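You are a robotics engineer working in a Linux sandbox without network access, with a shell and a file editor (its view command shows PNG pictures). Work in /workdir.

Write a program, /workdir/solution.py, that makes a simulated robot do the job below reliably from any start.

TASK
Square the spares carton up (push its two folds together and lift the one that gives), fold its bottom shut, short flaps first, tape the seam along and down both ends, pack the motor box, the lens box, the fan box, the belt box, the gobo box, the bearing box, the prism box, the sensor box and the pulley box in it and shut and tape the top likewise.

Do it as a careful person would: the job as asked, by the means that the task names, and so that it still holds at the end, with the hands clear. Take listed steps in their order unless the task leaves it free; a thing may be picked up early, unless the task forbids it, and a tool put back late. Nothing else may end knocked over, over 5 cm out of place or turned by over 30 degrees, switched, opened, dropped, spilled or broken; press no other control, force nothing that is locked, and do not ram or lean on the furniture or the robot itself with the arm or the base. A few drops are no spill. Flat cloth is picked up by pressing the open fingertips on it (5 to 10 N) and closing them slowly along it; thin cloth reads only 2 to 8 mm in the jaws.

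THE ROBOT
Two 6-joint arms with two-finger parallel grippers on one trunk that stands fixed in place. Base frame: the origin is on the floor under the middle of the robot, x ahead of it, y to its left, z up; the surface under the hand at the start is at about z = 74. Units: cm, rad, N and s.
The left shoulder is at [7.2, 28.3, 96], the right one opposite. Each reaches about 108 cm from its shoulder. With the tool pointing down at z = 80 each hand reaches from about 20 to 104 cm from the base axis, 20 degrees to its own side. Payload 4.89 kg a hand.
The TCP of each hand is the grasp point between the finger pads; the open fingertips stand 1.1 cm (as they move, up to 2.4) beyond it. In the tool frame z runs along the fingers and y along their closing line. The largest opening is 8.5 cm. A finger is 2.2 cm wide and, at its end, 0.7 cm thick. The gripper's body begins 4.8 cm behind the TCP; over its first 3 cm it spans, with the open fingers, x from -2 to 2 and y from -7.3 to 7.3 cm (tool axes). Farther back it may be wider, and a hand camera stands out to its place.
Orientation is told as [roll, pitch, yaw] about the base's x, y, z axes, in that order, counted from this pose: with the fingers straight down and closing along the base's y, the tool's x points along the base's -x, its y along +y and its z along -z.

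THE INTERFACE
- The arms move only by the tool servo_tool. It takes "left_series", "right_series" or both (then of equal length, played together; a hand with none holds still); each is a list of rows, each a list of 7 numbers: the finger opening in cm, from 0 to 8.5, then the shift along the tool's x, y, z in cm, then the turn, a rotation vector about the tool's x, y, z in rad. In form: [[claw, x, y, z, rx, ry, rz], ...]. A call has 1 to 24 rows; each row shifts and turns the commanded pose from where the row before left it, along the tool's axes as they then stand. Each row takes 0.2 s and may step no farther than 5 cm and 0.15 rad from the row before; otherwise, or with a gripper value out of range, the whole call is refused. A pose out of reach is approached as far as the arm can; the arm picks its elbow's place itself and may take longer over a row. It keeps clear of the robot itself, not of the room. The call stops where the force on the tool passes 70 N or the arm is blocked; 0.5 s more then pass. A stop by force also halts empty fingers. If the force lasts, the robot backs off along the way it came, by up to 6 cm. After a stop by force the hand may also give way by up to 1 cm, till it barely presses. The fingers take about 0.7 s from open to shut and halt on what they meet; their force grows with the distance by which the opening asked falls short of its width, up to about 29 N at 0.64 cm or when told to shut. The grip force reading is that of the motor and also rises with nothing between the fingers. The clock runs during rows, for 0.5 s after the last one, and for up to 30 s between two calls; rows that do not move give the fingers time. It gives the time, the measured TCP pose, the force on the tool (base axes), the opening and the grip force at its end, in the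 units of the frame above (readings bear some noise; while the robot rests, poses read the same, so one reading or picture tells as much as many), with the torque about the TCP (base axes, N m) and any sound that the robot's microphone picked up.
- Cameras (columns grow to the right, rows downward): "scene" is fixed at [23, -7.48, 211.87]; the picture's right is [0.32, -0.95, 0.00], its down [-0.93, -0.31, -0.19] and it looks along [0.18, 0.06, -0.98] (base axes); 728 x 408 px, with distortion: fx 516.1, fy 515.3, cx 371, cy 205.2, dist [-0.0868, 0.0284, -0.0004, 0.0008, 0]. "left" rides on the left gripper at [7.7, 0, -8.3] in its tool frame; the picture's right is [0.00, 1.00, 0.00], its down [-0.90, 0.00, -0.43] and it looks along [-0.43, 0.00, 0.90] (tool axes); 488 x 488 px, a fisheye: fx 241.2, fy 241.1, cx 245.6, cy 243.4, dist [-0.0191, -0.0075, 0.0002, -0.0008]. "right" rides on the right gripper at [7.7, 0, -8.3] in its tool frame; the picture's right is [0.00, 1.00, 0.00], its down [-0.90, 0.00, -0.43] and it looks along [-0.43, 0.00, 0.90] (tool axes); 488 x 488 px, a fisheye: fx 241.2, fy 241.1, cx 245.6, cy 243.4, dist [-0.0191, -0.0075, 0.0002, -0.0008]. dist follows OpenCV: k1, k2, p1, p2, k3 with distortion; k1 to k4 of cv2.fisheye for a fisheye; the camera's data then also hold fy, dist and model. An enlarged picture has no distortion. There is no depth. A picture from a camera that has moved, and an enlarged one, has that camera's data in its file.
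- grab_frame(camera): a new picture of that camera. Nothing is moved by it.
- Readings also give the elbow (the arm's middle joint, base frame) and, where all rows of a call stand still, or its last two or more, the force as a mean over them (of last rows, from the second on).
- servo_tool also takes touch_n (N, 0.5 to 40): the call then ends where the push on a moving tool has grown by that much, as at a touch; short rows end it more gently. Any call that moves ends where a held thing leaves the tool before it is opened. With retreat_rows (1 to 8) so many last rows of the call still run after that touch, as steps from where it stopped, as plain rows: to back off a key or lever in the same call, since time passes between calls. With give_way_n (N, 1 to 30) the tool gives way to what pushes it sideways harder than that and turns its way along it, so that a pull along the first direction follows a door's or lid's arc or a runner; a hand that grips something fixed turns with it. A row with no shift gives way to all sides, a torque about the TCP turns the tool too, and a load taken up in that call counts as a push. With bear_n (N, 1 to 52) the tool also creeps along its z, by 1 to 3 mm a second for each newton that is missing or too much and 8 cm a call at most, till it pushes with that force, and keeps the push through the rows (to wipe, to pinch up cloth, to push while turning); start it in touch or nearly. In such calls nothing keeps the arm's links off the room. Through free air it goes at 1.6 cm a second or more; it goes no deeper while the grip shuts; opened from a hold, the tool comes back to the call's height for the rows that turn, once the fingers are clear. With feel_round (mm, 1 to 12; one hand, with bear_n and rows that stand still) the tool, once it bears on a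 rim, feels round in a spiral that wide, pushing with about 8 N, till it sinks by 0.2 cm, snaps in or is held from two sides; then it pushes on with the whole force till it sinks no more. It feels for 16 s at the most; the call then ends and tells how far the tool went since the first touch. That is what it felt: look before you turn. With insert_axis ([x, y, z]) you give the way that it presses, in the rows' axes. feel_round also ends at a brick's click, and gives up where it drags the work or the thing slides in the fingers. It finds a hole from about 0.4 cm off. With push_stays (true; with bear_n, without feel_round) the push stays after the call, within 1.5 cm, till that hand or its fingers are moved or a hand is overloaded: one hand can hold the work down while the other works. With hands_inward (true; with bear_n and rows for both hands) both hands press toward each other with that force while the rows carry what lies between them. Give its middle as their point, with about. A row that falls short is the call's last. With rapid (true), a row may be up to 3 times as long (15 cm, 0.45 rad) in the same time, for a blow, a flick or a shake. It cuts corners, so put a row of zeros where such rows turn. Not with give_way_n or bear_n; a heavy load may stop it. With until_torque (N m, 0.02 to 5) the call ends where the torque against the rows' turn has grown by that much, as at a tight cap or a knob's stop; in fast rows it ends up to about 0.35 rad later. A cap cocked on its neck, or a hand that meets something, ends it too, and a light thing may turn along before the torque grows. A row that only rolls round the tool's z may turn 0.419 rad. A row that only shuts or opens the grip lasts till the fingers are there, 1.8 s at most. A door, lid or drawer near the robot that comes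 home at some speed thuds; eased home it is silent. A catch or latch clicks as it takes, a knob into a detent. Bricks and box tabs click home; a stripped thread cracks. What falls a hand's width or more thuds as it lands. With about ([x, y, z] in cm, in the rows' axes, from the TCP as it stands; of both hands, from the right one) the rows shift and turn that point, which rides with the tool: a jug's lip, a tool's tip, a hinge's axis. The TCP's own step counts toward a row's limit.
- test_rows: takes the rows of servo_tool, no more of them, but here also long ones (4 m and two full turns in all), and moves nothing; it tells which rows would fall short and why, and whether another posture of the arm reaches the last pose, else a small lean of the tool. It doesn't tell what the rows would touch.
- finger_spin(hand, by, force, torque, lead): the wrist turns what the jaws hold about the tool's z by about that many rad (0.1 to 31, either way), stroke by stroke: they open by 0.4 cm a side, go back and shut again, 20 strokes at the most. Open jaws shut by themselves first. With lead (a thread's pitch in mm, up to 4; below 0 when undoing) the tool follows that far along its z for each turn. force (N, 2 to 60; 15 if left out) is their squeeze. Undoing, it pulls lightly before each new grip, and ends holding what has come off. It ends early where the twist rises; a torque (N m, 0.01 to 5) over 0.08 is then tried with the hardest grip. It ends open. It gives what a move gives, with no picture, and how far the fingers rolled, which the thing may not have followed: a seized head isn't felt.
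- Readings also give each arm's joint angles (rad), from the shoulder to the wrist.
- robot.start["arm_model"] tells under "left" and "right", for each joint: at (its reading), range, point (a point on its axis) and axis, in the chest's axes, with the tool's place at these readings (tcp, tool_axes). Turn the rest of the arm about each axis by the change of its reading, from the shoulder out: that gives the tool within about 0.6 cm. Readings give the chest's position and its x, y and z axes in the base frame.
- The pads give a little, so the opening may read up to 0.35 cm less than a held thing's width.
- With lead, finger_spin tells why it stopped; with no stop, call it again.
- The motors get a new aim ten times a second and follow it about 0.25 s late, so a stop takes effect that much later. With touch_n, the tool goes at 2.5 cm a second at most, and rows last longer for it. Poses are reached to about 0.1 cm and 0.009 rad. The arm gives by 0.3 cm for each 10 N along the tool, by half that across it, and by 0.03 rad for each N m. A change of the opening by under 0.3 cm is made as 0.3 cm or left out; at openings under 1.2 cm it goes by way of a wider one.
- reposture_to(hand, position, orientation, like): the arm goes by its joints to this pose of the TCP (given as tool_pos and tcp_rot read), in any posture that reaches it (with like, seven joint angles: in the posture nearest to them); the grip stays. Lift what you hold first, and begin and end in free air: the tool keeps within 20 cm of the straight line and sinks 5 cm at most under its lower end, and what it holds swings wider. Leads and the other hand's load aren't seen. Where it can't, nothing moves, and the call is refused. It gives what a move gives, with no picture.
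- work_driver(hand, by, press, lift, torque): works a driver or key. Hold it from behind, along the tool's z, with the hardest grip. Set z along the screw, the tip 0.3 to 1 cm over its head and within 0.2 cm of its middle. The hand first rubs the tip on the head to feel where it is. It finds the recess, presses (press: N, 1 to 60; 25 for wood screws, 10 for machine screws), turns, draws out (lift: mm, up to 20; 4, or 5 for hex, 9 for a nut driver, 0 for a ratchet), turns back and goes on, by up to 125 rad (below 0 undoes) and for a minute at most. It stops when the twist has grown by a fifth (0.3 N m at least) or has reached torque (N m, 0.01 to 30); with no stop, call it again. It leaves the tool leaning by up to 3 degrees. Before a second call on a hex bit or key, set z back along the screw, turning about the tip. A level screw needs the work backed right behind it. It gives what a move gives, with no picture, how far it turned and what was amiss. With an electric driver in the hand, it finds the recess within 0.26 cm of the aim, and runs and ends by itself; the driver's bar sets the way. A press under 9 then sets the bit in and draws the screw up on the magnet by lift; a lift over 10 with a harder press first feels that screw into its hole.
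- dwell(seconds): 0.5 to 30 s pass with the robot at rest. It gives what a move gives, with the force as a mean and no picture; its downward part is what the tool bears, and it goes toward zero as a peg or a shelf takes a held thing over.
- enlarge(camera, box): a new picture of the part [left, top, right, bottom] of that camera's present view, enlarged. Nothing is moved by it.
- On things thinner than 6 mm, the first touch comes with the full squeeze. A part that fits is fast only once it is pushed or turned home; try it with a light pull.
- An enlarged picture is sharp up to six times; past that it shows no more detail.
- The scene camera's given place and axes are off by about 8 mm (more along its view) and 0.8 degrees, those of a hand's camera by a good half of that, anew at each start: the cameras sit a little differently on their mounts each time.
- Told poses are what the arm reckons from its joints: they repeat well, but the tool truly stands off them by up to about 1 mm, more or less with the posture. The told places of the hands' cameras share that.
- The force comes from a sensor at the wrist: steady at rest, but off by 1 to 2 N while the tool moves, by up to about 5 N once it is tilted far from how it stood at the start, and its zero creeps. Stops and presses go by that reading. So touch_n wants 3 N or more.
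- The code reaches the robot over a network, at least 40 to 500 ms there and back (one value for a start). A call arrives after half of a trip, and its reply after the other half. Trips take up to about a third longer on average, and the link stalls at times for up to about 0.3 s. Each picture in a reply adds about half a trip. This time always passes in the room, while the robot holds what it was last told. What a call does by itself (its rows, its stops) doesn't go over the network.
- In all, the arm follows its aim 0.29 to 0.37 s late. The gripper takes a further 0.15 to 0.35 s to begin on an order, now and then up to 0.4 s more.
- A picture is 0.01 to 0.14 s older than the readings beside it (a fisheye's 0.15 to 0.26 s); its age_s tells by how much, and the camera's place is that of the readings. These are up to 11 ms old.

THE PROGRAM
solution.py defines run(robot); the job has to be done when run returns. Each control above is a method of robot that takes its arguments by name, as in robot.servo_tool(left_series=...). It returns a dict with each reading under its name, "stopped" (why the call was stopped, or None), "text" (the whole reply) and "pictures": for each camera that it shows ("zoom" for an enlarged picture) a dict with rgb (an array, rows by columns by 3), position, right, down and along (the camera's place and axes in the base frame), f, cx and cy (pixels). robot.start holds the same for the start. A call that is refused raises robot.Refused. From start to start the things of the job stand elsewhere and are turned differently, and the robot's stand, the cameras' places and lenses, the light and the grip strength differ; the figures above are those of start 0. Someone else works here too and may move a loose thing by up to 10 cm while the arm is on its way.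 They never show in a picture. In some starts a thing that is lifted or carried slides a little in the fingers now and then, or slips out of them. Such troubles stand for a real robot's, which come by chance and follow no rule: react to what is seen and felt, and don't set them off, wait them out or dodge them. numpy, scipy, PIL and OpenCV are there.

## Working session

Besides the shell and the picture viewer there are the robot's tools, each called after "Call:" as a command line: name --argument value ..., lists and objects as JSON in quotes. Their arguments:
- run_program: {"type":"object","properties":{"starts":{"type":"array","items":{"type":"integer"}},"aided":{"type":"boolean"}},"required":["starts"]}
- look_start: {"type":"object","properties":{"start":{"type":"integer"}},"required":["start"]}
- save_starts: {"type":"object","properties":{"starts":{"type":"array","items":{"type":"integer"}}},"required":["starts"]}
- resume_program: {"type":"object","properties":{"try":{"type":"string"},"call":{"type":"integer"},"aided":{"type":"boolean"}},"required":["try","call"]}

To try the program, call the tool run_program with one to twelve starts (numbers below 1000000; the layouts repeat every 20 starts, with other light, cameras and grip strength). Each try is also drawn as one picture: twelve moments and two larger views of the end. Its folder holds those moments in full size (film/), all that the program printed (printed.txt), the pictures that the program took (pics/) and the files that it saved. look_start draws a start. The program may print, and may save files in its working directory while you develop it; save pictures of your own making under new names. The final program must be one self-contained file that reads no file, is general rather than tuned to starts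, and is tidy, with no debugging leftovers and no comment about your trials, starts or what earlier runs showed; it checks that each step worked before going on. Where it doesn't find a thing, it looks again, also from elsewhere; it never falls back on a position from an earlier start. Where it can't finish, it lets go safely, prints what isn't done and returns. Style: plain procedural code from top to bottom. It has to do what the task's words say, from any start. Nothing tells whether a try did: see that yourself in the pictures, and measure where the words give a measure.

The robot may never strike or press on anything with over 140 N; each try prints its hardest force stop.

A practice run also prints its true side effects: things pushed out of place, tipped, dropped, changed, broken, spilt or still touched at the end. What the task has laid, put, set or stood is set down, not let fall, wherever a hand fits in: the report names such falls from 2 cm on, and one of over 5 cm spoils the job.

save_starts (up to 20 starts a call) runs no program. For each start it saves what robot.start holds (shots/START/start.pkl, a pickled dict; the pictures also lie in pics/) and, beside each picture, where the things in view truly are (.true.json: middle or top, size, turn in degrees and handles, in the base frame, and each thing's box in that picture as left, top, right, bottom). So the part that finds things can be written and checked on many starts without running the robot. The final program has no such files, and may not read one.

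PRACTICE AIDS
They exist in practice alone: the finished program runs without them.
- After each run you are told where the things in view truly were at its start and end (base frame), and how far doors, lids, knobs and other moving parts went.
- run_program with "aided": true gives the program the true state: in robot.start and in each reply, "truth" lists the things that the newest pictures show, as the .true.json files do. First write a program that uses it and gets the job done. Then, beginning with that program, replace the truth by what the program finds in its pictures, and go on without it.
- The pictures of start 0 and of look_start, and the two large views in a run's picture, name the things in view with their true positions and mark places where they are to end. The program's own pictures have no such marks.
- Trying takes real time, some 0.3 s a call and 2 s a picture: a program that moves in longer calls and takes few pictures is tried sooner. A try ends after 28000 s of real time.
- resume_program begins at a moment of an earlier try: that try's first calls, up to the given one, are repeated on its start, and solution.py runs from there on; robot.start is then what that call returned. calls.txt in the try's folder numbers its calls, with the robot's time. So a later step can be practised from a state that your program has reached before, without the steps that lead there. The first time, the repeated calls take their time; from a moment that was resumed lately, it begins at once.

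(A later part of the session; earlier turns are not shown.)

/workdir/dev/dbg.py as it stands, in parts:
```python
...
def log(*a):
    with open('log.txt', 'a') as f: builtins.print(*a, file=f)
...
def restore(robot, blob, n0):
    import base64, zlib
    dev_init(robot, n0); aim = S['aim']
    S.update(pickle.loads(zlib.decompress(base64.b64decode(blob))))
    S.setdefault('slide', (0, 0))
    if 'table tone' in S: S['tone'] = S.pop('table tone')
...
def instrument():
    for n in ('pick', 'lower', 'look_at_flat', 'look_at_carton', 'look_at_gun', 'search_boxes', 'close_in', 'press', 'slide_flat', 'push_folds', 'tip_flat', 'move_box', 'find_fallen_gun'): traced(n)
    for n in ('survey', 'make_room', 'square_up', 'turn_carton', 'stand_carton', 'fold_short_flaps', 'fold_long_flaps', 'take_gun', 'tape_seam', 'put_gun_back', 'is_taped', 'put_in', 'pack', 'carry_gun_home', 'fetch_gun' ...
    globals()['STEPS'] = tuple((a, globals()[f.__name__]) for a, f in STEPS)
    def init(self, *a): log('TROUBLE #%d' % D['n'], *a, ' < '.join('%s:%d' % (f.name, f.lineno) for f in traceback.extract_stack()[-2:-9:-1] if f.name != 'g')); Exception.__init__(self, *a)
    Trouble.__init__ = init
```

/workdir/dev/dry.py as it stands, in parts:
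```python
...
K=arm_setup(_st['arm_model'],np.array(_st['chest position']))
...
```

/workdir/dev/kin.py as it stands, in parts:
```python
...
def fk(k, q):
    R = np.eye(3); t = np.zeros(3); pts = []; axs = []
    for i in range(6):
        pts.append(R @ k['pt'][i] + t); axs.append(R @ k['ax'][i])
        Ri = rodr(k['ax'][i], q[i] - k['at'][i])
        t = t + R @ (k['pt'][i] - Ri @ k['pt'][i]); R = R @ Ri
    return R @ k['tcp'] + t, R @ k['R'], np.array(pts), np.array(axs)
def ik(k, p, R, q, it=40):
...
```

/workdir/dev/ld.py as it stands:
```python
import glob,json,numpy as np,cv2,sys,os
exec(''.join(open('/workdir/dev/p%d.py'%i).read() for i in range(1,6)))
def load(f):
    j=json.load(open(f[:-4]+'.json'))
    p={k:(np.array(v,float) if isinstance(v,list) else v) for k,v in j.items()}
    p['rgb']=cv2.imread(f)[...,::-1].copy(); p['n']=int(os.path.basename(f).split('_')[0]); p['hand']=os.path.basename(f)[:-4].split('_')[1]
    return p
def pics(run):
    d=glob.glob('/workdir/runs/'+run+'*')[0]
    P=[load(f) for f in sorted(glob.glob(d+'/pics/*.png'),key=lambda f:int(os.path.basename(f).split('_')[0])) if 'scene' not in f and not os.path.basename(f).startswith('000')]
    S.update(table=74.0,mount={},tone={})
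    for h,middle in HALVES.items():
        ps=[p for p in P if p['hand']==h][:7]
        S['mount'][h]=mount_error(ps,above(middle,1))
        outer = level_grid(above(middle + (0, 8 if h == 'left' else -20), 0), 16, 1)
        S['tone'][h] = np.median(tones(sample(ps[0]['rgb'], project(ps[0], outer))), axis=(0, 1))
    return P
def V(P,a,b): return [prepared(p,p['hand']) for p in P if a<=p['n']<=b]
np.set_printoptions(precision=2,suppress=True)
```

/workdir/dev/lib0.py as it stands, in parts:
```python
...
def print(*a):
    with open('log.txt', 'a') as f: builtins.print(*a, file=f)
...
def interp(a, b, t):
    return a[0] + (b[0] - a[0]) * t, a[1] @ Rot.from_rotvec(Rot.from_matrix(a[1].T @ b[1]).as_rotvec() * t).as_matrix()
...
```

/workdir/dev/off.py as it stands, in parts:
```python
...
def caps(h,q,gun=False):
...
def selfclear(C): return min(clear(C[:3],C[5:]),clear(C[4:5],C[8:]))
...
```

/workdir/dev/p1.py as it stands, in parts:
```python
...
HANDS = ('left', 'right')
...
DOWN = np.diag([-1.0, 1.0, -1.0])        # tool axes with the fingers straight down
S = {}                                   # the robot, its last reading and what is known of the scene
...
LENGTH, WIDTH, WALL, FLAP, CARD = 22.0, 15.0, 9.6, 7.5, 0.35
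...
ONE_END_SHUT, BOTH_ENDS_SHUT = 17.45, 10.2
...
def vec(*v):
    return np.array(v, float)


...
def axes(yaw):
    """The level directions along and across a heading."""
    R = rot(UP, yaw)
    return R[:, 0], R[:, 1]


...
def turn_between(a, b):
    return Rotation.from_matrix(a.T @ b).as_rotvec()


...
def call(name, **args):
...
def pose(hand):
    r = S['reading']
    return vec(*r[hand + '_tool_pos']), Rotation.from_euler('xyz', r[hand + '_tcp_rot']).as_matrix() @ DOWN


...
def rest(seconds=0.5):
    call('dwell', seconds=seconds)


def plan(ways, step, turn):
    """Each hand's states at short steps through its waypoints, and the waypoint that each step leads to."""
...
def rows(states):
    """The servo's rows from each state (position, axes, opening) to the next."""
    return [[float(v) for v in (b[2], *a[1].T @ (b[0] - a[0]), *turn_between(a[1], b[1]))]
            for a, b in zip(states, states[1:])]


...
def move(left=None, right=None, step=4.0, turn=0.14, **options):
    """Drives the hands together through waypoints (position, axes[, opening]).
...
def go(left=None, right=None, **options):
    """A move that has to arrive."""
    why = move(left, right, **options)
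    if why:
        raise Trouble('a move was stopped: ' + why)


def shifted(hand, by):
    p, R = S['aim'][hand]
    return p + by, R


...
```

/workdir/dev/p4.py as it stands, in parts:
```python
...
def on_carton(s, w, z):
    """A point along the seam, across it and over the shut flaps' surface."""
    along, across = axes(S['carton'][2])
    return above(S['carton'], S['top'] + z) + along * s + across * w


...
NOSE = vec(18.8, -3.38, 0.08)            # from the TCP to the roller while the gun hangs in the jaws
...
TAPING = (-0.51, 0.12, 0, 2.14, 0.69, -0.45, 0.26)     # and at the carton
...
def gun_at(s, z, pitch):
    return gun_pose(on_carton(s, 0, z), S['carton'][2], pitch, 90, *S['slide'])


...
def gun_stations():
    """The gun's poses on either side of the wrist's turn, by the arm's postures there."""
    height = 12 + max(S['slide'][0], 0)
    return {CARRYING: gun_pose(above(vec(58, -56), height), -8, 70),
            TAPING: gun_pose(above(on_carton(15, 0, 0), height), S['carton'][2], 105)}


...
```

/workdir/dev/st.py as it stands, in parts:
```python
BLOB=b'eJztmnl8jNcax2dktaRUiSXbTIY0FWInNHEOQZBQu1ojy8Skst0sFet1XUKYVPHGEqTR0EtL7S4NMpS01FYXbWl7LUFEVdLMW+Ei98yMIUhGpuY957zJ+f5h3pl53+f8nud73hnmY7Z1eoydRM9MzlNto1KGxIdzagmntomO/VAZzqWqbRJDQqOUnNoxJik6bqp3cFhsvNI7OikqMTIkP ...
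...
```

```bash
cd /workdir/dev; tail -22 ../runs/112_start130/log.txt | cut -c1-330; python3 lg.py 112 230 | grep -v flapF; python3 tl.py 112
```

```text
  look_at_gun() #195 -> [ 52.89 -55.83  17.93]
   slide #205 0.12 3.1 true 0.18 2.7
== take_gun1 at #205 t375 mine [ 51.08 -15.1  -55.12] true [44.9, -19.3, 86.4] -54.0 90 in [51.1, -14.9, 90.6] -54.0 bbf=90 bw=92 fbf=90 lbf=90 lw=88 rbf=90 rw=88
     -> True 
   slide #209 0.15 2.4 true 0.18 2.8
   slide #212 0.34 6.8 true 0.37 5.8
     roll #228 2.24 11.3,-4.5@125:0.6/1.9 11.3,-4.5@125:0.0/1.6 11.3,-4.5@125:3.5/1.3 11.3,-4.5@125:5.7/1.1r 11.3,-4.8@125:4.5/1.1 11.3,-4.4@125:5.4/1.1 11.3,-3.9@125:5.1/1.0 11.3,-3.3@123:4.6/1.0r 11.3,-2.6@118:5.0/0.9 11.3,-2.0@113:4.8/0.9 11.3,-1.3@110:4.3/0.8r 11.3,-0.7@110:4.8/0.7 11.3,-0.0@110:4.9/0.7 11.3,0.6@110:2.7/0.4
   slide #232 0.34 7.0 true 0.43 6.4
     roll #243 2.2 10.6,0.0@70:0.2/1.9 10.6,0.0@70:0.0/1.6 10.6,0.0@70:0.0/1.3 10.6,0.0@70:3.6/1.1r 10.6,0.0@70:12.2/1.0 10.4,0.0@70:11.2/1.1 10.0,0.0@70:9.1/1.1 9.0,0.0@70:9.5/1.1 8.0,0.0@70:7.6/1.1r
#244 servo t421 L [47.  -9.6 97.9] [ 0.1 -0.5 -1.6] 6.95 R [ 53.6 -18.7 111.6] [ 0.9 -5.5  1.2] 2.2 stopped in row 3 (left hand): the held thing left the tool;  
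     roll #253 2.2 6.5,0.0@66:9.6/1.1r 4.5,0.0@66:8.7/1.1r 2.0,0.0@66:9.7/1.1r -0.5,0.0@66:8.2/1.1r -3.0,0.0@66:8.8/1.1r -5.5,0.0@66:8.6/1.1r -8.0,0.0@66:9.6/1.1r -9.5,0.0@66:8.9/1.1
     roll #255 2.2 -10.0,0.0@50:6.3/1.1r -10.0,0.0@30:5.2/1.2
  press('left', 28) #261 -> -0.07038532830674811
     roll #263 2.2 -11.0,0.0@30:5.0/1.2 -11.8,0.0@30:0.5/0.9
   slide #267 0.39 7.3 true 0.46 6.8
#292 servo t485 L [ 54.1 -20.4  92.8] [-0.5 -0.2 25.1] 7.28 R [ 38.2   2.5 102.5] [-0.6 -0.6 -2.6] 2.24  snap
     roll #292 2.24 -11.3,-1.0@5:-0.2/2.0 -11.3,-1.0@5:-1.0/1.7 -11.3,-1.0@5:-0.3/1.4 -11.3,-1.0@5:-1.3/1.1 -11.3,-1.0@5:1.7/0.8 -11.3,-1.0@5:6.4/0.6r -11.3,-1.3@5:5.2/0.6 -11.3,-1.6@5:5.2/0.6r -11.3,-2.0@5:5.0/0.6 -11.3,-2.3@5:5.5/0.6 -11.3,-2.7@5:5.3/0.6 -11.3,-3.0@5:5.4/0.7 -11.3,-3.4@6:6.0/0.7r -11.3,-3.7@7:6.2/0.7 -11.3,-4.
#294 servo t488 L [ 56.2 -18.9  99.1] [ 0.  -0.8 -0.7] 6.95 R [ 35.9   5.9 101.7] [ 1.  -5.3 -4.2] 2.24 stopped in row 3 (left hand): the held thing left the tool;  
   slide #297 0.36 6.8 true 0.49 5.6
#300 SHORT t500 L [ 64.7   2.9 104. ] [ 0.1 -1.1  0. ] 6.95 R [ 63.8 -34.4 104.8] [ 2.3 -4.8 -3.8] 2.2   the right hand fell short {} [-0.518, 0.11, 0.0, 2.103, 0.637, -0.447, 0.237]
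TROUBLE #300 a move was stopped: the right hand fell short go:186 < tape_seam:1449 < seal:1484 < shut_bottom:1596 < run:1628 < run:1735
END #306
##### 112_start130 END #306
   #300 SHORT t500 L [ 64.7   2.9 104. ] [ 0.1 -1.1  0. ] 6.95 R [ 63.8 -34.4 104.8] [ 2.3 -4.8 -3.8] 2.2   the right hand fell short {} [-0.518, 0.11, 0.0, 2.103, 0.637, -0.447, 0.237]
   TROUBLE #300 a move was stopped: the right hand fell short go:186 < tape_seam:1449 < seal:1484 < shut_bottom:1596 < run:1628 < run:1735
    pick:5 slide_flat:1 push_folds:1 turn_carton:2 look_at_carton:4 look_at_gun:1 fold_long_flaps:1 tape_seam:0 put_in:0
    rips [3, 2, 7, 1, 0, 3] snaps 1 tape []
##### 112_start134 END #721
     pick('lens', 0) #43 -> None
     search_boxes() #62 -> {'motor': (array([63.92,  4.62, -8.74]), (4.6, 4.6, 3.6)), 'lens': (array([ 60.  ,  18.17, -43.52]), (4.2, 4.2, 3.2)), 'fan': (array([40.08, 28.46, 28.44]), (4.5, 4.5, 2.4)), 'belt': (array([66.04, 22.75, 5
    pick:14 slide_flat:1 push_folds:1 turn_carton:6 look_at_carton:12 look_at_gun:4 fold_long_flaps:2 tape_seam:2 put_in:9
    rips [3, 2, 7, 1, 0, 3, 3, 2, 7, 1, 0, 3] snaps 2 tape []
##### 112_start204 END #727
     pick('fan', 10) #416 -> None
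        -> False 
     search_boxes() #435 -> {'fan': (array([84.88, 17.46,  0.81]), (4.5, 4.5, 2.4)), 'belt': (array([ 68.75,  32.17, -55.53]), (4.0, 5.2, 2.2)), 'gobo': (array([53.08, 23.62, 34.64]), (3.8, 3.8, 2.0)), 'bearing': (array([54.67, 35.79
    pick:14 slide_flat:1 push_folds:1 turn_carton:6 look_at_carton:12 look_at_gun:4 fold_long_flaps:2 tape_seam:2 put_in:10
    rips [4, 1, 7, 1, 0, 2, 3, 2, 8, 2, 0, 3] snaps 2 tape []
##### 112_start206 END #792
     tip_flat('motor',) #433 -> None
        -> False 
     tip_flat('motor',) #446 -> None
        -> False 
   #491 servo t819 L [38.9 14.8 81.3] [ 0.2 -0.1 -0.9] 3.4 R [ 45.2 -42.2 121.4] [ 1.5  1.8 -2.7] 6.04 stopped in row 4 (left hand): the held thing left the tool;  
        -> False 
    pick:20 slide_flat:1 push_folds:1 turn_carton:6 look_at_carton:12 look_at_gun:4 fold_long_flaps:2 tape_seam:2 put_in:12
    rips [3, 2, 7, 1, 0, 3, 4, 1, 7, 1, 0, 3] snaps 2 tape []
##### 112_start214 END #726
   #42 servo t81 L [56.8 13.5 81.3] [-0.3  0.4 -0.7] 3.0 R [ 48. -54. 104.] [-0.2  0.1  0.3] 8.52 stopped in row 4 (left hand): the held thing left the tool;  
   #692 servo t1392 L [64.2  4.5 96.7] [-1.4  0.2 -0.5] 6.89 R [ 39.5 -45.8  83.8] [0.6 0.9 0.7] 0.0 stopped in row 22 (right hand): the held thing left the tool 
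    pick:14 slide_flat:1 push_folds:1 turn_carton:6 look_at_carton:12 look_at_gun:5 fold_long_flaps:2 tape_seam:2 put_in:9
    rips [4, 1, 8, 0, 0, 3, 3, 2, 7, 1, 0, 3] snaps 2 tape []
##### 112_start306 END #799
   #357 SHORT t608 L [ 48.9  -5.8 114. ] [ 1.8  0.1 -0.7] 6.92 R [ 48.1 -23.9 113.6] [ 0.4 -0.6  0.4] 5.48   the right hand fell short {'left': array([ 48.9,  -5.8, 114. ]), 'right': array([ 48.9, -23.9, 114. ])} [-0.183, -0.262, 0.0
        -> False 
        -> False 
    pick:19 slide_flat:1 push_folds:1 turn_carton:6 look_at_carton:12 look_at_gun:4 fold_long_flaps:2 tape_seam:2 put_in:11
    rips [3, 2, 8, 0, 0, 3, 4, 1, 8, 2, 0, 3] snaps 2 tape []
##### 112_start401 END #825
     pick('bearing', 0) #70 -> None
     search_boxes() #89 -> {'motor': (array([ 63.54,   5.37, -34.18]), (4.6, 4.6, 3.6)), 'lens': (array([ 42.83,   3.08, -18.28]), (4.2, 4.2, 3.2)), 'fan': (array([60.67, 14.71, 35.75]), (4.5, 4.5, 2.4)), 'belt': (array([37.04, 14.58
   #136 servo t237 L [47.3 17.  81.4] [-0.1 -0.3 -0.3] 0.0 R [ 48. -54. 104.] [-0.1  0.6 -0.8] 8.51 stopped in row 8 (left hand): the held thing left the tool;  
     search_boxes() #159 -> {'motor': (array([68.54, 17.96, 34.97]), (4.6, 4.6, 3.6)), 'lens': (array([57.29, 22.54, 34.82]), (4.2, 4.2, 3.2)), 'fan': (array([60.67, 14.71, 35.75]), (4.5, 4.5, 2.4)), 'belt': (array([37.04, 14.58, 34.
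   #487 servo t862 L [69.5 16.9 81.4] [-0.6 -0.8 -2.2] 3.55 R [ 45.1 -42.1 121.5] [1.8 1.2 1.3] 6.04 stopped in row 4 (left hand): the held thing left the tool;  
        -> False 
    pick:20 slide_flat:1 push_folds:1 turn_carton:6 look_at_carton:12 look_at_gun:4 fold_long_flaps:2 tape_seam:2 put_in:10
    rips [4, 1, 8, 0, 0, 3, 3, 2, 7, 1, 0, 3] snaps 2 tape []
##### 112_start402 END #734
   #89 SHORT t158 L [81.1 -5.1 97.7] [-0.7  0.2  0. ] 4.47 R [ 48. -54. 104.] [ 0.1  0.6 -0.3] 8.53   the left hand fell short {'left': array([84.4, -7.1, 97.5])} [0.408, 1.239, 0.0, 0.019, 1.267, 1.571, -0.557]
    pick:15 slide_flat:1 push_folds:1 turn_carton:6 look_at_carton:12 look_at_gun:4 fold_long_flaps:2 tape_seam:2 put_in:9
    rips [3, 2, 8, 0, 0, 3, 4, 1, 8, 0, 0, 3] snaps 2 tape []
##### 112_start403 END #774
     pick('prism', 0) #44 -> None
     search_boxes() #63 -> {'motor': (array([56.75, 13.75, 11.13]), (4.6, 4.6, 3.6)), 'lens': (array([42.79, 15.54, 17.41]), (4.2, 4.2, 3.2)), 'fan': (array([ 67.08, -15.  ,  46.31]), (4.5, 4.5, 2.4)), 'belt': (array([70.83, -6.42, 5
   #143 SHORT t247 L [ 71.  -18.7  97.1] [ 0.3 -0.7 -1.5] 5.32 R [ 48.  -54.  103.9] [ 0.9 -0.1  0.5] 8.51   the left hand fell short {'left': array([ 71.5, -21.3,  97. ])} [0.6, 1.23, 0.0, 0.056, 1.299, 1.571, -0.36]
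    pick:17 slide_flat:1 push_folds:1 turn_carton:6 look_at_carton:12 look_at_gun:4 fold_long_flaps:2 tape_seam:2 put_in:9
    rips [4, 1, 7, 1, 0, 3, 3, 2, 7, 1, 0, 3] snaps 2 tape []
##### 112_start404 END #704
    pick:13 slide_flat:1 push_folds:1 turn_carton:6 look_at_carton:12 look_at_gun:4 fold_long_flaps:2 tape_seam:2 put_in:9
    rips [4, 1, 8, 0, 0, 3, 3, 2, 7, 2, 0, 3] snaps 2 tape []
##### 112_start405 END #809
     pick('lens', 0) #85 -> None
     search_boxes() #104 -> {'motor': (array([58.96, 14.54, 34.97]), (4.6, 4.6, 3.6)), 'lens': (array([55.17,  4.96, -5.22]), (4.2, 4.2, 3.2)), 'fan': (array([ 65.92,  -7.83, -17.06]), (4.5, 4.5, 2.4)), 'belt': (array([ 53.04,  -8.92
   #564 servo t1048 L [67.  14.4 81.6] [-0.1 -0.8 -0.3] 0.0 R [ 45.2 -42.2 121.5] [-1.9 -1.4 -0.8] 6.04 stopped in row 4 (left hand): the held thing left the tool;  
        -> False 
    pick:19 slide_flat:2 push_folds:1 turn_carton:6 look_at_carton:12 look_at_gun:4 fold_long_flaps:2 tape_seam:2 put_in:10
    rips [4, 1, 7, 1, 0, 3, 4, 1, 7, 1, 0, 3] snaps 2 tape []
##### 112_start406 END #802
     pick('prism', 0) #95 -> None
     pick('prism', 0) #107 -> None
     tip_flat('motor',) #453 -> None
        -> False 
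     tip_flat('motor',) #466 -> None
        -> False 
   #795 SHORT t1321 L [ 48.4  -6.  110.4] [2.1 1.9 1.7] 6.88 R [ 49.2 -24.1 110.6] [ 0.5  0.8 -0.7] 5.55   the right hand fell short {'left': array([ 48.4,  -6. , 110.4]), 'right': array([ 48.4, -24.1, 110.4])} [-0.182, -0.218, 0.0, 
    pick:21 slide_flat:1 push_folds:1 turn_carton:6 look_at_carton:12 look_at_gun:4 fold_long_flaps:2 tape_seam:2 put_in:11
    rips [4, 1, 8, 0, 0, 3, 4, 1, 7, 1, 0, 3] snaps 2 tape []
112_start134 17.45 6.1 5.8 | -4.5r -3.9r -1.3r
112_start134 10.2 9.0 9.0 | -4.5r -3.9r -2.0r
112_start204 17.45 6.2 5.9 | -4.5r -3.3r -1.3r 0.6r
112_start204 10.2 9.0 9.0 | -4.5r -3.3r -1.3r
112_start206 17.45 6.2 6.1 | -4.5r -3.3r -1.3r
112_start206 10.2 9.0 9.0 | -4.5r -3.9r -2.0r -0.0r
112_start214 17.45 6.3 6.0 | -4.5r -3.9r -1.3r 0.6r
112_start214 10.2 9.0 9.0 | -4.5r -3.9r -2.0r
112_start306 17.45 6.0 6.0 | -4.5r -2.6r -1.3r
112_start306 10.2 9.0 9.0 | -4.5r -3.3r -1.3r 0.6r
112_start401 17.45 6.2 6.0 | -4.5r -3.9r -1.3r 0.6r
112_start401 10.2 9.0 9.0 | -4.5r -3.9r -2.0r
112_start402 17.45 6.1 5.9 | -4.5r -3.9r -2.0r
112_start402 10.2 9.0 9.0 | -4.5r -3.9r -2.0r -0.0r
112_start403 17.45 6.2 6.0 | -4.5r -3.3r -1.3r -0.0r
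112_start403 10.2 9.0 9.0 | -4.5r -3.9r -2.0r
112_start404 17.45 6.3 6.0 | -4.5r -3.3r -2.0r -0.0r
112_start404 10.2 9.0 9.0 | -4.5r -3.9r -2.0r
112_start405 17.45 6.2 6.1 | -4.5r -3.9r -2.0r -0.0r
112_start405 10.2 9.0 9.0 | -4.5r -3.9r -2.0r -0.0r
112_start406 17.45 6.2 6.1 | -4.5r -3.9r -2.0r -0.0r
112_start406 10.2 9.0 9.0 | -4.5r -4.4r -2.0r -0.0r
```

```bash
cd /workdir/dev; python3 rs.py 112_start130 take_gun1; sed -n 294,302p ../runs/112_start130/calls.txt
cat > t2.py <<'E'
def run(robot):
    restore(robot,BLOB,297); instrument()
    try:
        S['carton']=S['carton']-axes(S['carton'][2])[1]*0.08*(S['top']-BOTH_ENDS_SHUT); S['slide']=(0.36,6.8)
        S['aim']={h:pose(h) for h in HANDS}; S['opening']['left']=7.0
        along=axes(S['carton'][2])[0]
        p, R = S['aim']['right']
        s = (p + R @ DOWN @ (NOSE + (S['slide'][0], 0, 0)) - on_carton(0, 0, 0)) @ along
        go(right=[shifted('right', along * np.sign(s) * 1.5), gun_at(s + np.sign(s) * 1.5, FLAP + 1.5, np.interp(s, [-16, 15], [60, 90]))], step=2.5)
        ways=[gun_at(15, FLAP + 1.5, 90), gun_stations()[TAPING]]
        path,_=plan({'right':ways},4.0,0.14); log([x[0].round(1).tolist() for x in path['right']])
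        log(call('test_rows',right_series=rows(path['right']))['text'])
        r=call('servo_tool',right_series=rows(path['right'])); log(r['text'])
        S['aim']['right']=ways[-1]; log(pose('right')[0]-ways[-1][0],turn_between(pose('right')[1],ways[-1][1]))
        rest(1); log(pose('right')[0]-ways[-1][0],turn_between(pose('right')[1],ways[-1][1]))
        S['aim']['right']=pose('right'); log(move(right=ways[-1]),pose('right')[0]-ways[-1][0]); log(S['reading']['text'])
    except Exception: log(traceback.format_exc())
E
./mk.sh p1.py p2.py p3.py p4.py p5.py dbg.py st.py t2.py; grep -n 'go(' p3.py p4.py p5.py | wc -l
```

```text
/workdir/runs/112_start130 205
294 488.2 s servo_tool
295 490.5 s servo_tool
296 491.7 s dwell
297 491.8 s grab_frame
298 494.5 s servo_tool
299 498.6 s servo_tool
300 499.8 s dwell
301 500.8 s servo_tool
302 506.4 s servo_tool
33
```

Call:
resume_program --try "112_start130" --call 297 --aided true

```text
start 130: the program ran to its end; ended at 501 s after 5 calls; force stops 0; side effects: sp gun is still touched; picture: runs/113_start130/film.png
truly, at the start (base frame, cm): spares carton middle [54.9, -19.9, 74.2], turned -104.0 degrees; motor box middle [41.2, -1.5, 75.8], turned -105.0 degrees; spares carton inside top [50.8, -18.9, 81.8], turned -104.0 degrees; lens box middle [56.5, 5.6, 75.6], turned -43.0 degrees; fan box middle [50.0, -2.8, 75.2], turned 107.0 degrees; belt box middle [38.0, 8.0, 75.1], turned -134.0 degrees; gobo box middle [64.3, 4.9, 75.0], turned 73.0 degrees; bearing box middle [38.5, 19.1, 75.4], turned 85.0 degrees; prism box middle [48.6, 16.5, 75.5], turned -125.0 degrees; sensor box middle [47.9, 24.6, 75.0], turned 70.0 degrees; pulley box middle [61.6, 21.0, 75.3], turned -163.0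 degrees; carton leaflet middle [80.7, -21.0, 87.3], turned -94.0 degrees; spares carton back top flap middle [59.7, -36.5, 75.1], turned to 0.0 degrees (shut 90.0, open 0.0); spares carton front top flap middle [63.3, -21.9, 74.2], turned to 0.0 degrees (shut 90.0, open 0.0); spares carton left top flap middle [63.7, -18.4, 74.8], turned to 0.0 degrees (shut 90.0, open 0.0); spares carton back wall middle [51.3, -34.4, 75.1], turned to 178.0 degrees (shut 90.0, open 0.0)
truly, at the end (base frame, cm): spares carton middle [44.6, -19.6, 86.4], turned -54.0 degrees; motor box middle [56.0, 27.3, 75.8], turned -144.0 degrees; spares carton inside top [50.8, -15.1, 90.6], turned -54.0 degrees; lens box middle [66.0, 14.6, 75.6], turned -55.0 degrees; fan box middle [68.7, 23.7, 75.2], turned 124.0 degrees; belt box middle [35.0, 26.3, 75.1], turned -145.0 degrees; gobo box middle [57.0, 14.7, 75.0], turned 35.0 degrees; bearing box middle [38.5, 19.1, 75.4], turned 85.0 degrees; prism box middle [48.6, 16.5, 75.5], turned -125.0 degrees; sensor box middle [47.9, 24.6, 75.0], turned 70.0 degrees; pulley box middle [61.6, 21.0, 75.3], turned -163.0 degrees; red tape gun middle [64.4, -34.5, 98.3], turned 103.0 degrees; spares carton right bottom flap middle [55.4, -21.3, 90.8], turned to 90.0 degrees (shut 90.0, open 0.0); spares carton right wall middle [57.5, -24.5, 86.4], turned to 87.4 degrees (shut 90.0, open 0.0); spares carton back bottom flap middle [54.3, -13.4, 91.2], turned to 90.3 degrees (shut 90.0, open 0.0); spares carton back wall middle [57.4, -11.2, 86.4], turned to 92.6 degrees (shut 90.0, open 0.0)
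truly, parts that move: spares carton back top flap turns from 90 (shut) to 0 (open) degrees: 0 at the start, 0 to 0 on the way, 0 at the end; spares carton front top flap turns from 90 (shut) to 0 (open) degrees: 0 at the start, 0 to 1.2 on the way, 1.2 at the end; spares carton left top flap turns from 90 (shut) to 0 (open) degrees: 0 at the start, 0 to 0 on the way, 0 at the end; spares carton back wall turns from 90 (shut) to 0 (open) degrees: 178 at the start, 70.6 to 178 on the way, 92.6 at the end; spares carton left wall turns from 90 (shut) to 0 (open) degrees: 2 at the start, 2 to 109.4 on the way, 87.4 at the end; spares carton left bottom flap turns from 90 (shut) to 0 (open) degrees: 0 at the start, 0 to 92.3 on the way, 90 at the end; spares carton front bottom flap turns from 90 (shut) to 0 (open) degrees: 0 at the start, 0 to 90.4 on the way, 90.3 at the end; spares carton back bottom flap turns from 90 (shut) to 0 (open) degrees: 0 at the start, -0.1 to 90.3 on the way, 90.3 at the end
```

```bash
cd /workdir/dev; cut -c1-700 ../runs/113_start130/log.txt | grep -v '^left_\|^chest'
```

```text
[[37.4, 3.7, 118.8], [39.5, 0.6, 118.9], [41.7, -2.5, 118.9], [43.9, -5.6, 119.0], [46.0, -8.7, 119.1], [48.2, -11.8, 119.2], [50.4, -14.9, 119.2], [52.5, -18.0, 119.3], [54.7, -21.2, 119.4], [56.9, -24.3, 119.5], [59.0, -27.4, 119.5], [61.2, -30.5, 119.6], [61.7, -31.2, 116.4], [62.3, -32.0, 113.2], [62.8, -32.8, 110.0], [63.4, -33.6, 106.8], [63.9, -34.4, 103.6]]
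every row is in reach
time: 498.6
right_tool_pos: [63.82, -34.31, 104.77]
right_tcp_rot: [-1.562, 1.339, 2.187]
right_wrist_force: [2.6, -5.9, -4.4]
right_ft_torque: [0.04, 0.03, 1.01]
right_finger_gap: 2.2
right_grasp_force: 27.4
right_joint angles: [-0.517, 0.11, 0.0, 2.101, 0.635, -0.447, 0.227]
right_elbow: [10.4, -43.72, 138.21]
right joints allow a turn about the tool's z of: [2.793, -3.316]
[-0.08  0.05  1.14] [0.   0.   0.03]
[-0.07  0.05  1.17] [0.   0.   0.02]
None [ 0.01 -0.04 -0.05]
time: 501.3
right_tool_pos: [63.91, -34.4, 103.58]
right_tcp_rot: [-1.59, 1.312, 2.161]
right_wrist_force: [2.0, -6.1, -3.4]
right_ft_torque: [-0.05, 0.14, 0.98]
right_finger_gap: 2.2
right_grasp_force: 27.4
right_joint angles: [-0.517, 0.131, 0.0, 2.121, 0.693, -0.447, 0.269]
right_elbow: [11.2, -44.09, 138.11]
right joints allow a turn about the tool's z of: [2.793, -3.316]
```

```bash
cd /workdir/dev; cat > d7.py <<'E'
exec(open('dry.py').read())
GUN[0]=True
for top in (17.45,10.2):
  for tip in (0,7,15):
    for z,pend in ((5,90),(9,90),(8,100),(9,105)):
        S.update(top=top,carton=vec(50.5,-15,-55),slide=(0.3,tip))
        Q['left']=K['left']['at'].copy()
        Q['right']=ik(K['right'],*gun_stations()[TAPING],np.delete(TAPING,2))[0]
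        out=[]
        def run_(ways):
            S['aim']={'right':fk(K['right'],Q['right'])[:2]}; S['opening']={'right':0}
            path,_=plan({'right':ways},4,0.14); j=[];d=[];c=[]
            for p,R,_ in path['right'][1:]:
                q,ok=ik(K['right'],p,R,Q['right']); d.append(abs(q-Q['right']).max() if ok else 9); Q['right']=q; j.append(q[4]); c.append(selfclear(caps('right',q,True))[0])
            return 'j5 %.2f step %.2f self %.1f'%(min(j),max(d),min(c))
        run_([gun_at(11,1,80),gun_at(-10,1,60),gun_at(-14.5,-4.8,44)])
        print(top,tip,z,pend,'|',run_([gun_at(-16,-4.8,44),gun_at(-16,z,60)]),'|',run_([gun_at(15,z,pend)]),'|',run_([gun_stations()[TAPING]]))
E
python3 d7.py
```

```text
17.45 0 5 90 | j5 -1.91 step 0.09 self 10.0 | j5 -1.64 step 0.14 self 12.8 | j5 -0.50 step 0.09 self 17.9
17.45 0 9 90 | j5 -1.91 step 0.10 self 10.0 | j5 -1.64 step 0.14 self 12.8 | j5 -0.50 step 0.09 self 17.9
17.45 0 8 100 | j5 -1.91 step 0.09 self 10.0 | j5 -1.65 step 0.14 self 12.8 | j5 -0.47 step 0.10 self 17.9
17.45 0 9 105 | j5 -1.91 step 0.10 self 10.0 | j5 -1.64 step 0.15 self 12.8 | j5 -0.45 step 0.11 self 17.9
17.45 7 5 90 | j5 -2.05 step 0.10 self 8.5 | j5 -1.74 step 0.15 self 11.9 | j5 -0.51 step 0.18 self 17.9
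17.45 7 9 90 | j5 -2.05 step 0.10 self 8.5 | j5 -1.74 step 0.15 self 11.9 | j5 -0.51 step 0.16 self 17.9
17.45 7 8 100 | j5 -2.05 step 0.09 self 8.5 | j5 -1.74 step 0.15 self 11.9 | j5 -0.46 step 0.19 self 17.9
17.45 7 9 105 | j5 -2.05 step 0.10 self 8.5 | j5 -1.74 step 0.16 self 11.9 | j5 -0.45 step 0.20 self 17.9
17.45 15 5 90 | j5 -2.19 step 0.10 self 6.9 | j5 -1.85 step 0.15 self 10.8 | j5 -0.54 step 0.28 self 17.9
17.45 15 9 90 | j5 -2.19 step 0.10 self 6.9 | j5 -1.85 step 0.15 self 10.8 | j5 -0.55 step 0.25 self 17.9
17.45 15 8 100 | j5 -2.19 step 0.09 self 6.9 | j5 -1.85 step 0.16 self 10.8 | j5 -0.47 step 0.30 self 17.9
17.45 15 9 105 | j5 -2.19 step 0.10 self 6.9 | j5 -1.84 step 0.17 self 10.9 | j5 -0.45 step 0.30 self 17.9
10.2 0 5 90 | j5 -1.91 step 0.10 self 10.0 | j5 -1.64 step 0.14 self 12.8 | j5 -0.48 step 0.13 self 17.9
10.2 0 9 90 | j5 -1.91 step 0.10 self 10.0 | j5 -1.64 step 0.14 self 12.8 | j5 -0.49 step 0.09 self 17.9
10.2 0 8 100 | j5 -1.91 step 0.10 self 10.0 | j5 -1.65 step 0.14 self 12.8 | j5 -0.46 step 0.10 self 17.9
10.2 0 9 105 | j5 -1.91 step 0.10 self 10.0 | j5 -1.64 step 0.15 self 12.8 | j5 -0.45 step 0.11 self 17.9
10.2 7 5 90 | j5 -2.05 step 0.10 self 8.5 | j5 -1.74 step 0.15 self 11.9 | j5 -0.50 step 0.17 self 17.9
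10.2 7 9 90 | j5 -2.05 step 0.10 self 8.5 | j5 -1.74 step 0.15 self 11.9 | j5 -0.50 step 0.20 self 17.9
10.2 7 8 100 | j5 -2.05 step 0.10 self 8.5 | j5 -1.74 step 0.15 self 11.9 | j5 -0.45 step 0.28 self 17.9
10.2 7 9 105 | j5 -2.05 step 0.10 self 8.5 | j5 -1.74 step 0.16 self 11.9 | j5 -0.45 step 0.29 self 17.9
10.2 15 5 90 | j5 -2.19 step 0.10 self 6.9 | j5 -1.85 step 0.15 self 10.8 | j5 -0.52 step 0.30 self 17.9
10.2 15 9 90 | j5 -2.19 step 0.10 self 6.9 | j5 -1.85 step 0.15 self 10.8 | j5 -0.52 step 0.34 self 17.9
10.2 15 8 100 | j5 -2.19 step 0.09 self 6.9 | j5 -1.85 step 0.16 self 10.8 | j5 -0.45 step 0.48 self 17.9
10.2 15 9 105 | j5 -2.19 step 0.10 self 6.9 | j5 -1.84 step 0.17 self 10.9 | j5 -0.45 step 0.49 self 17.9
```

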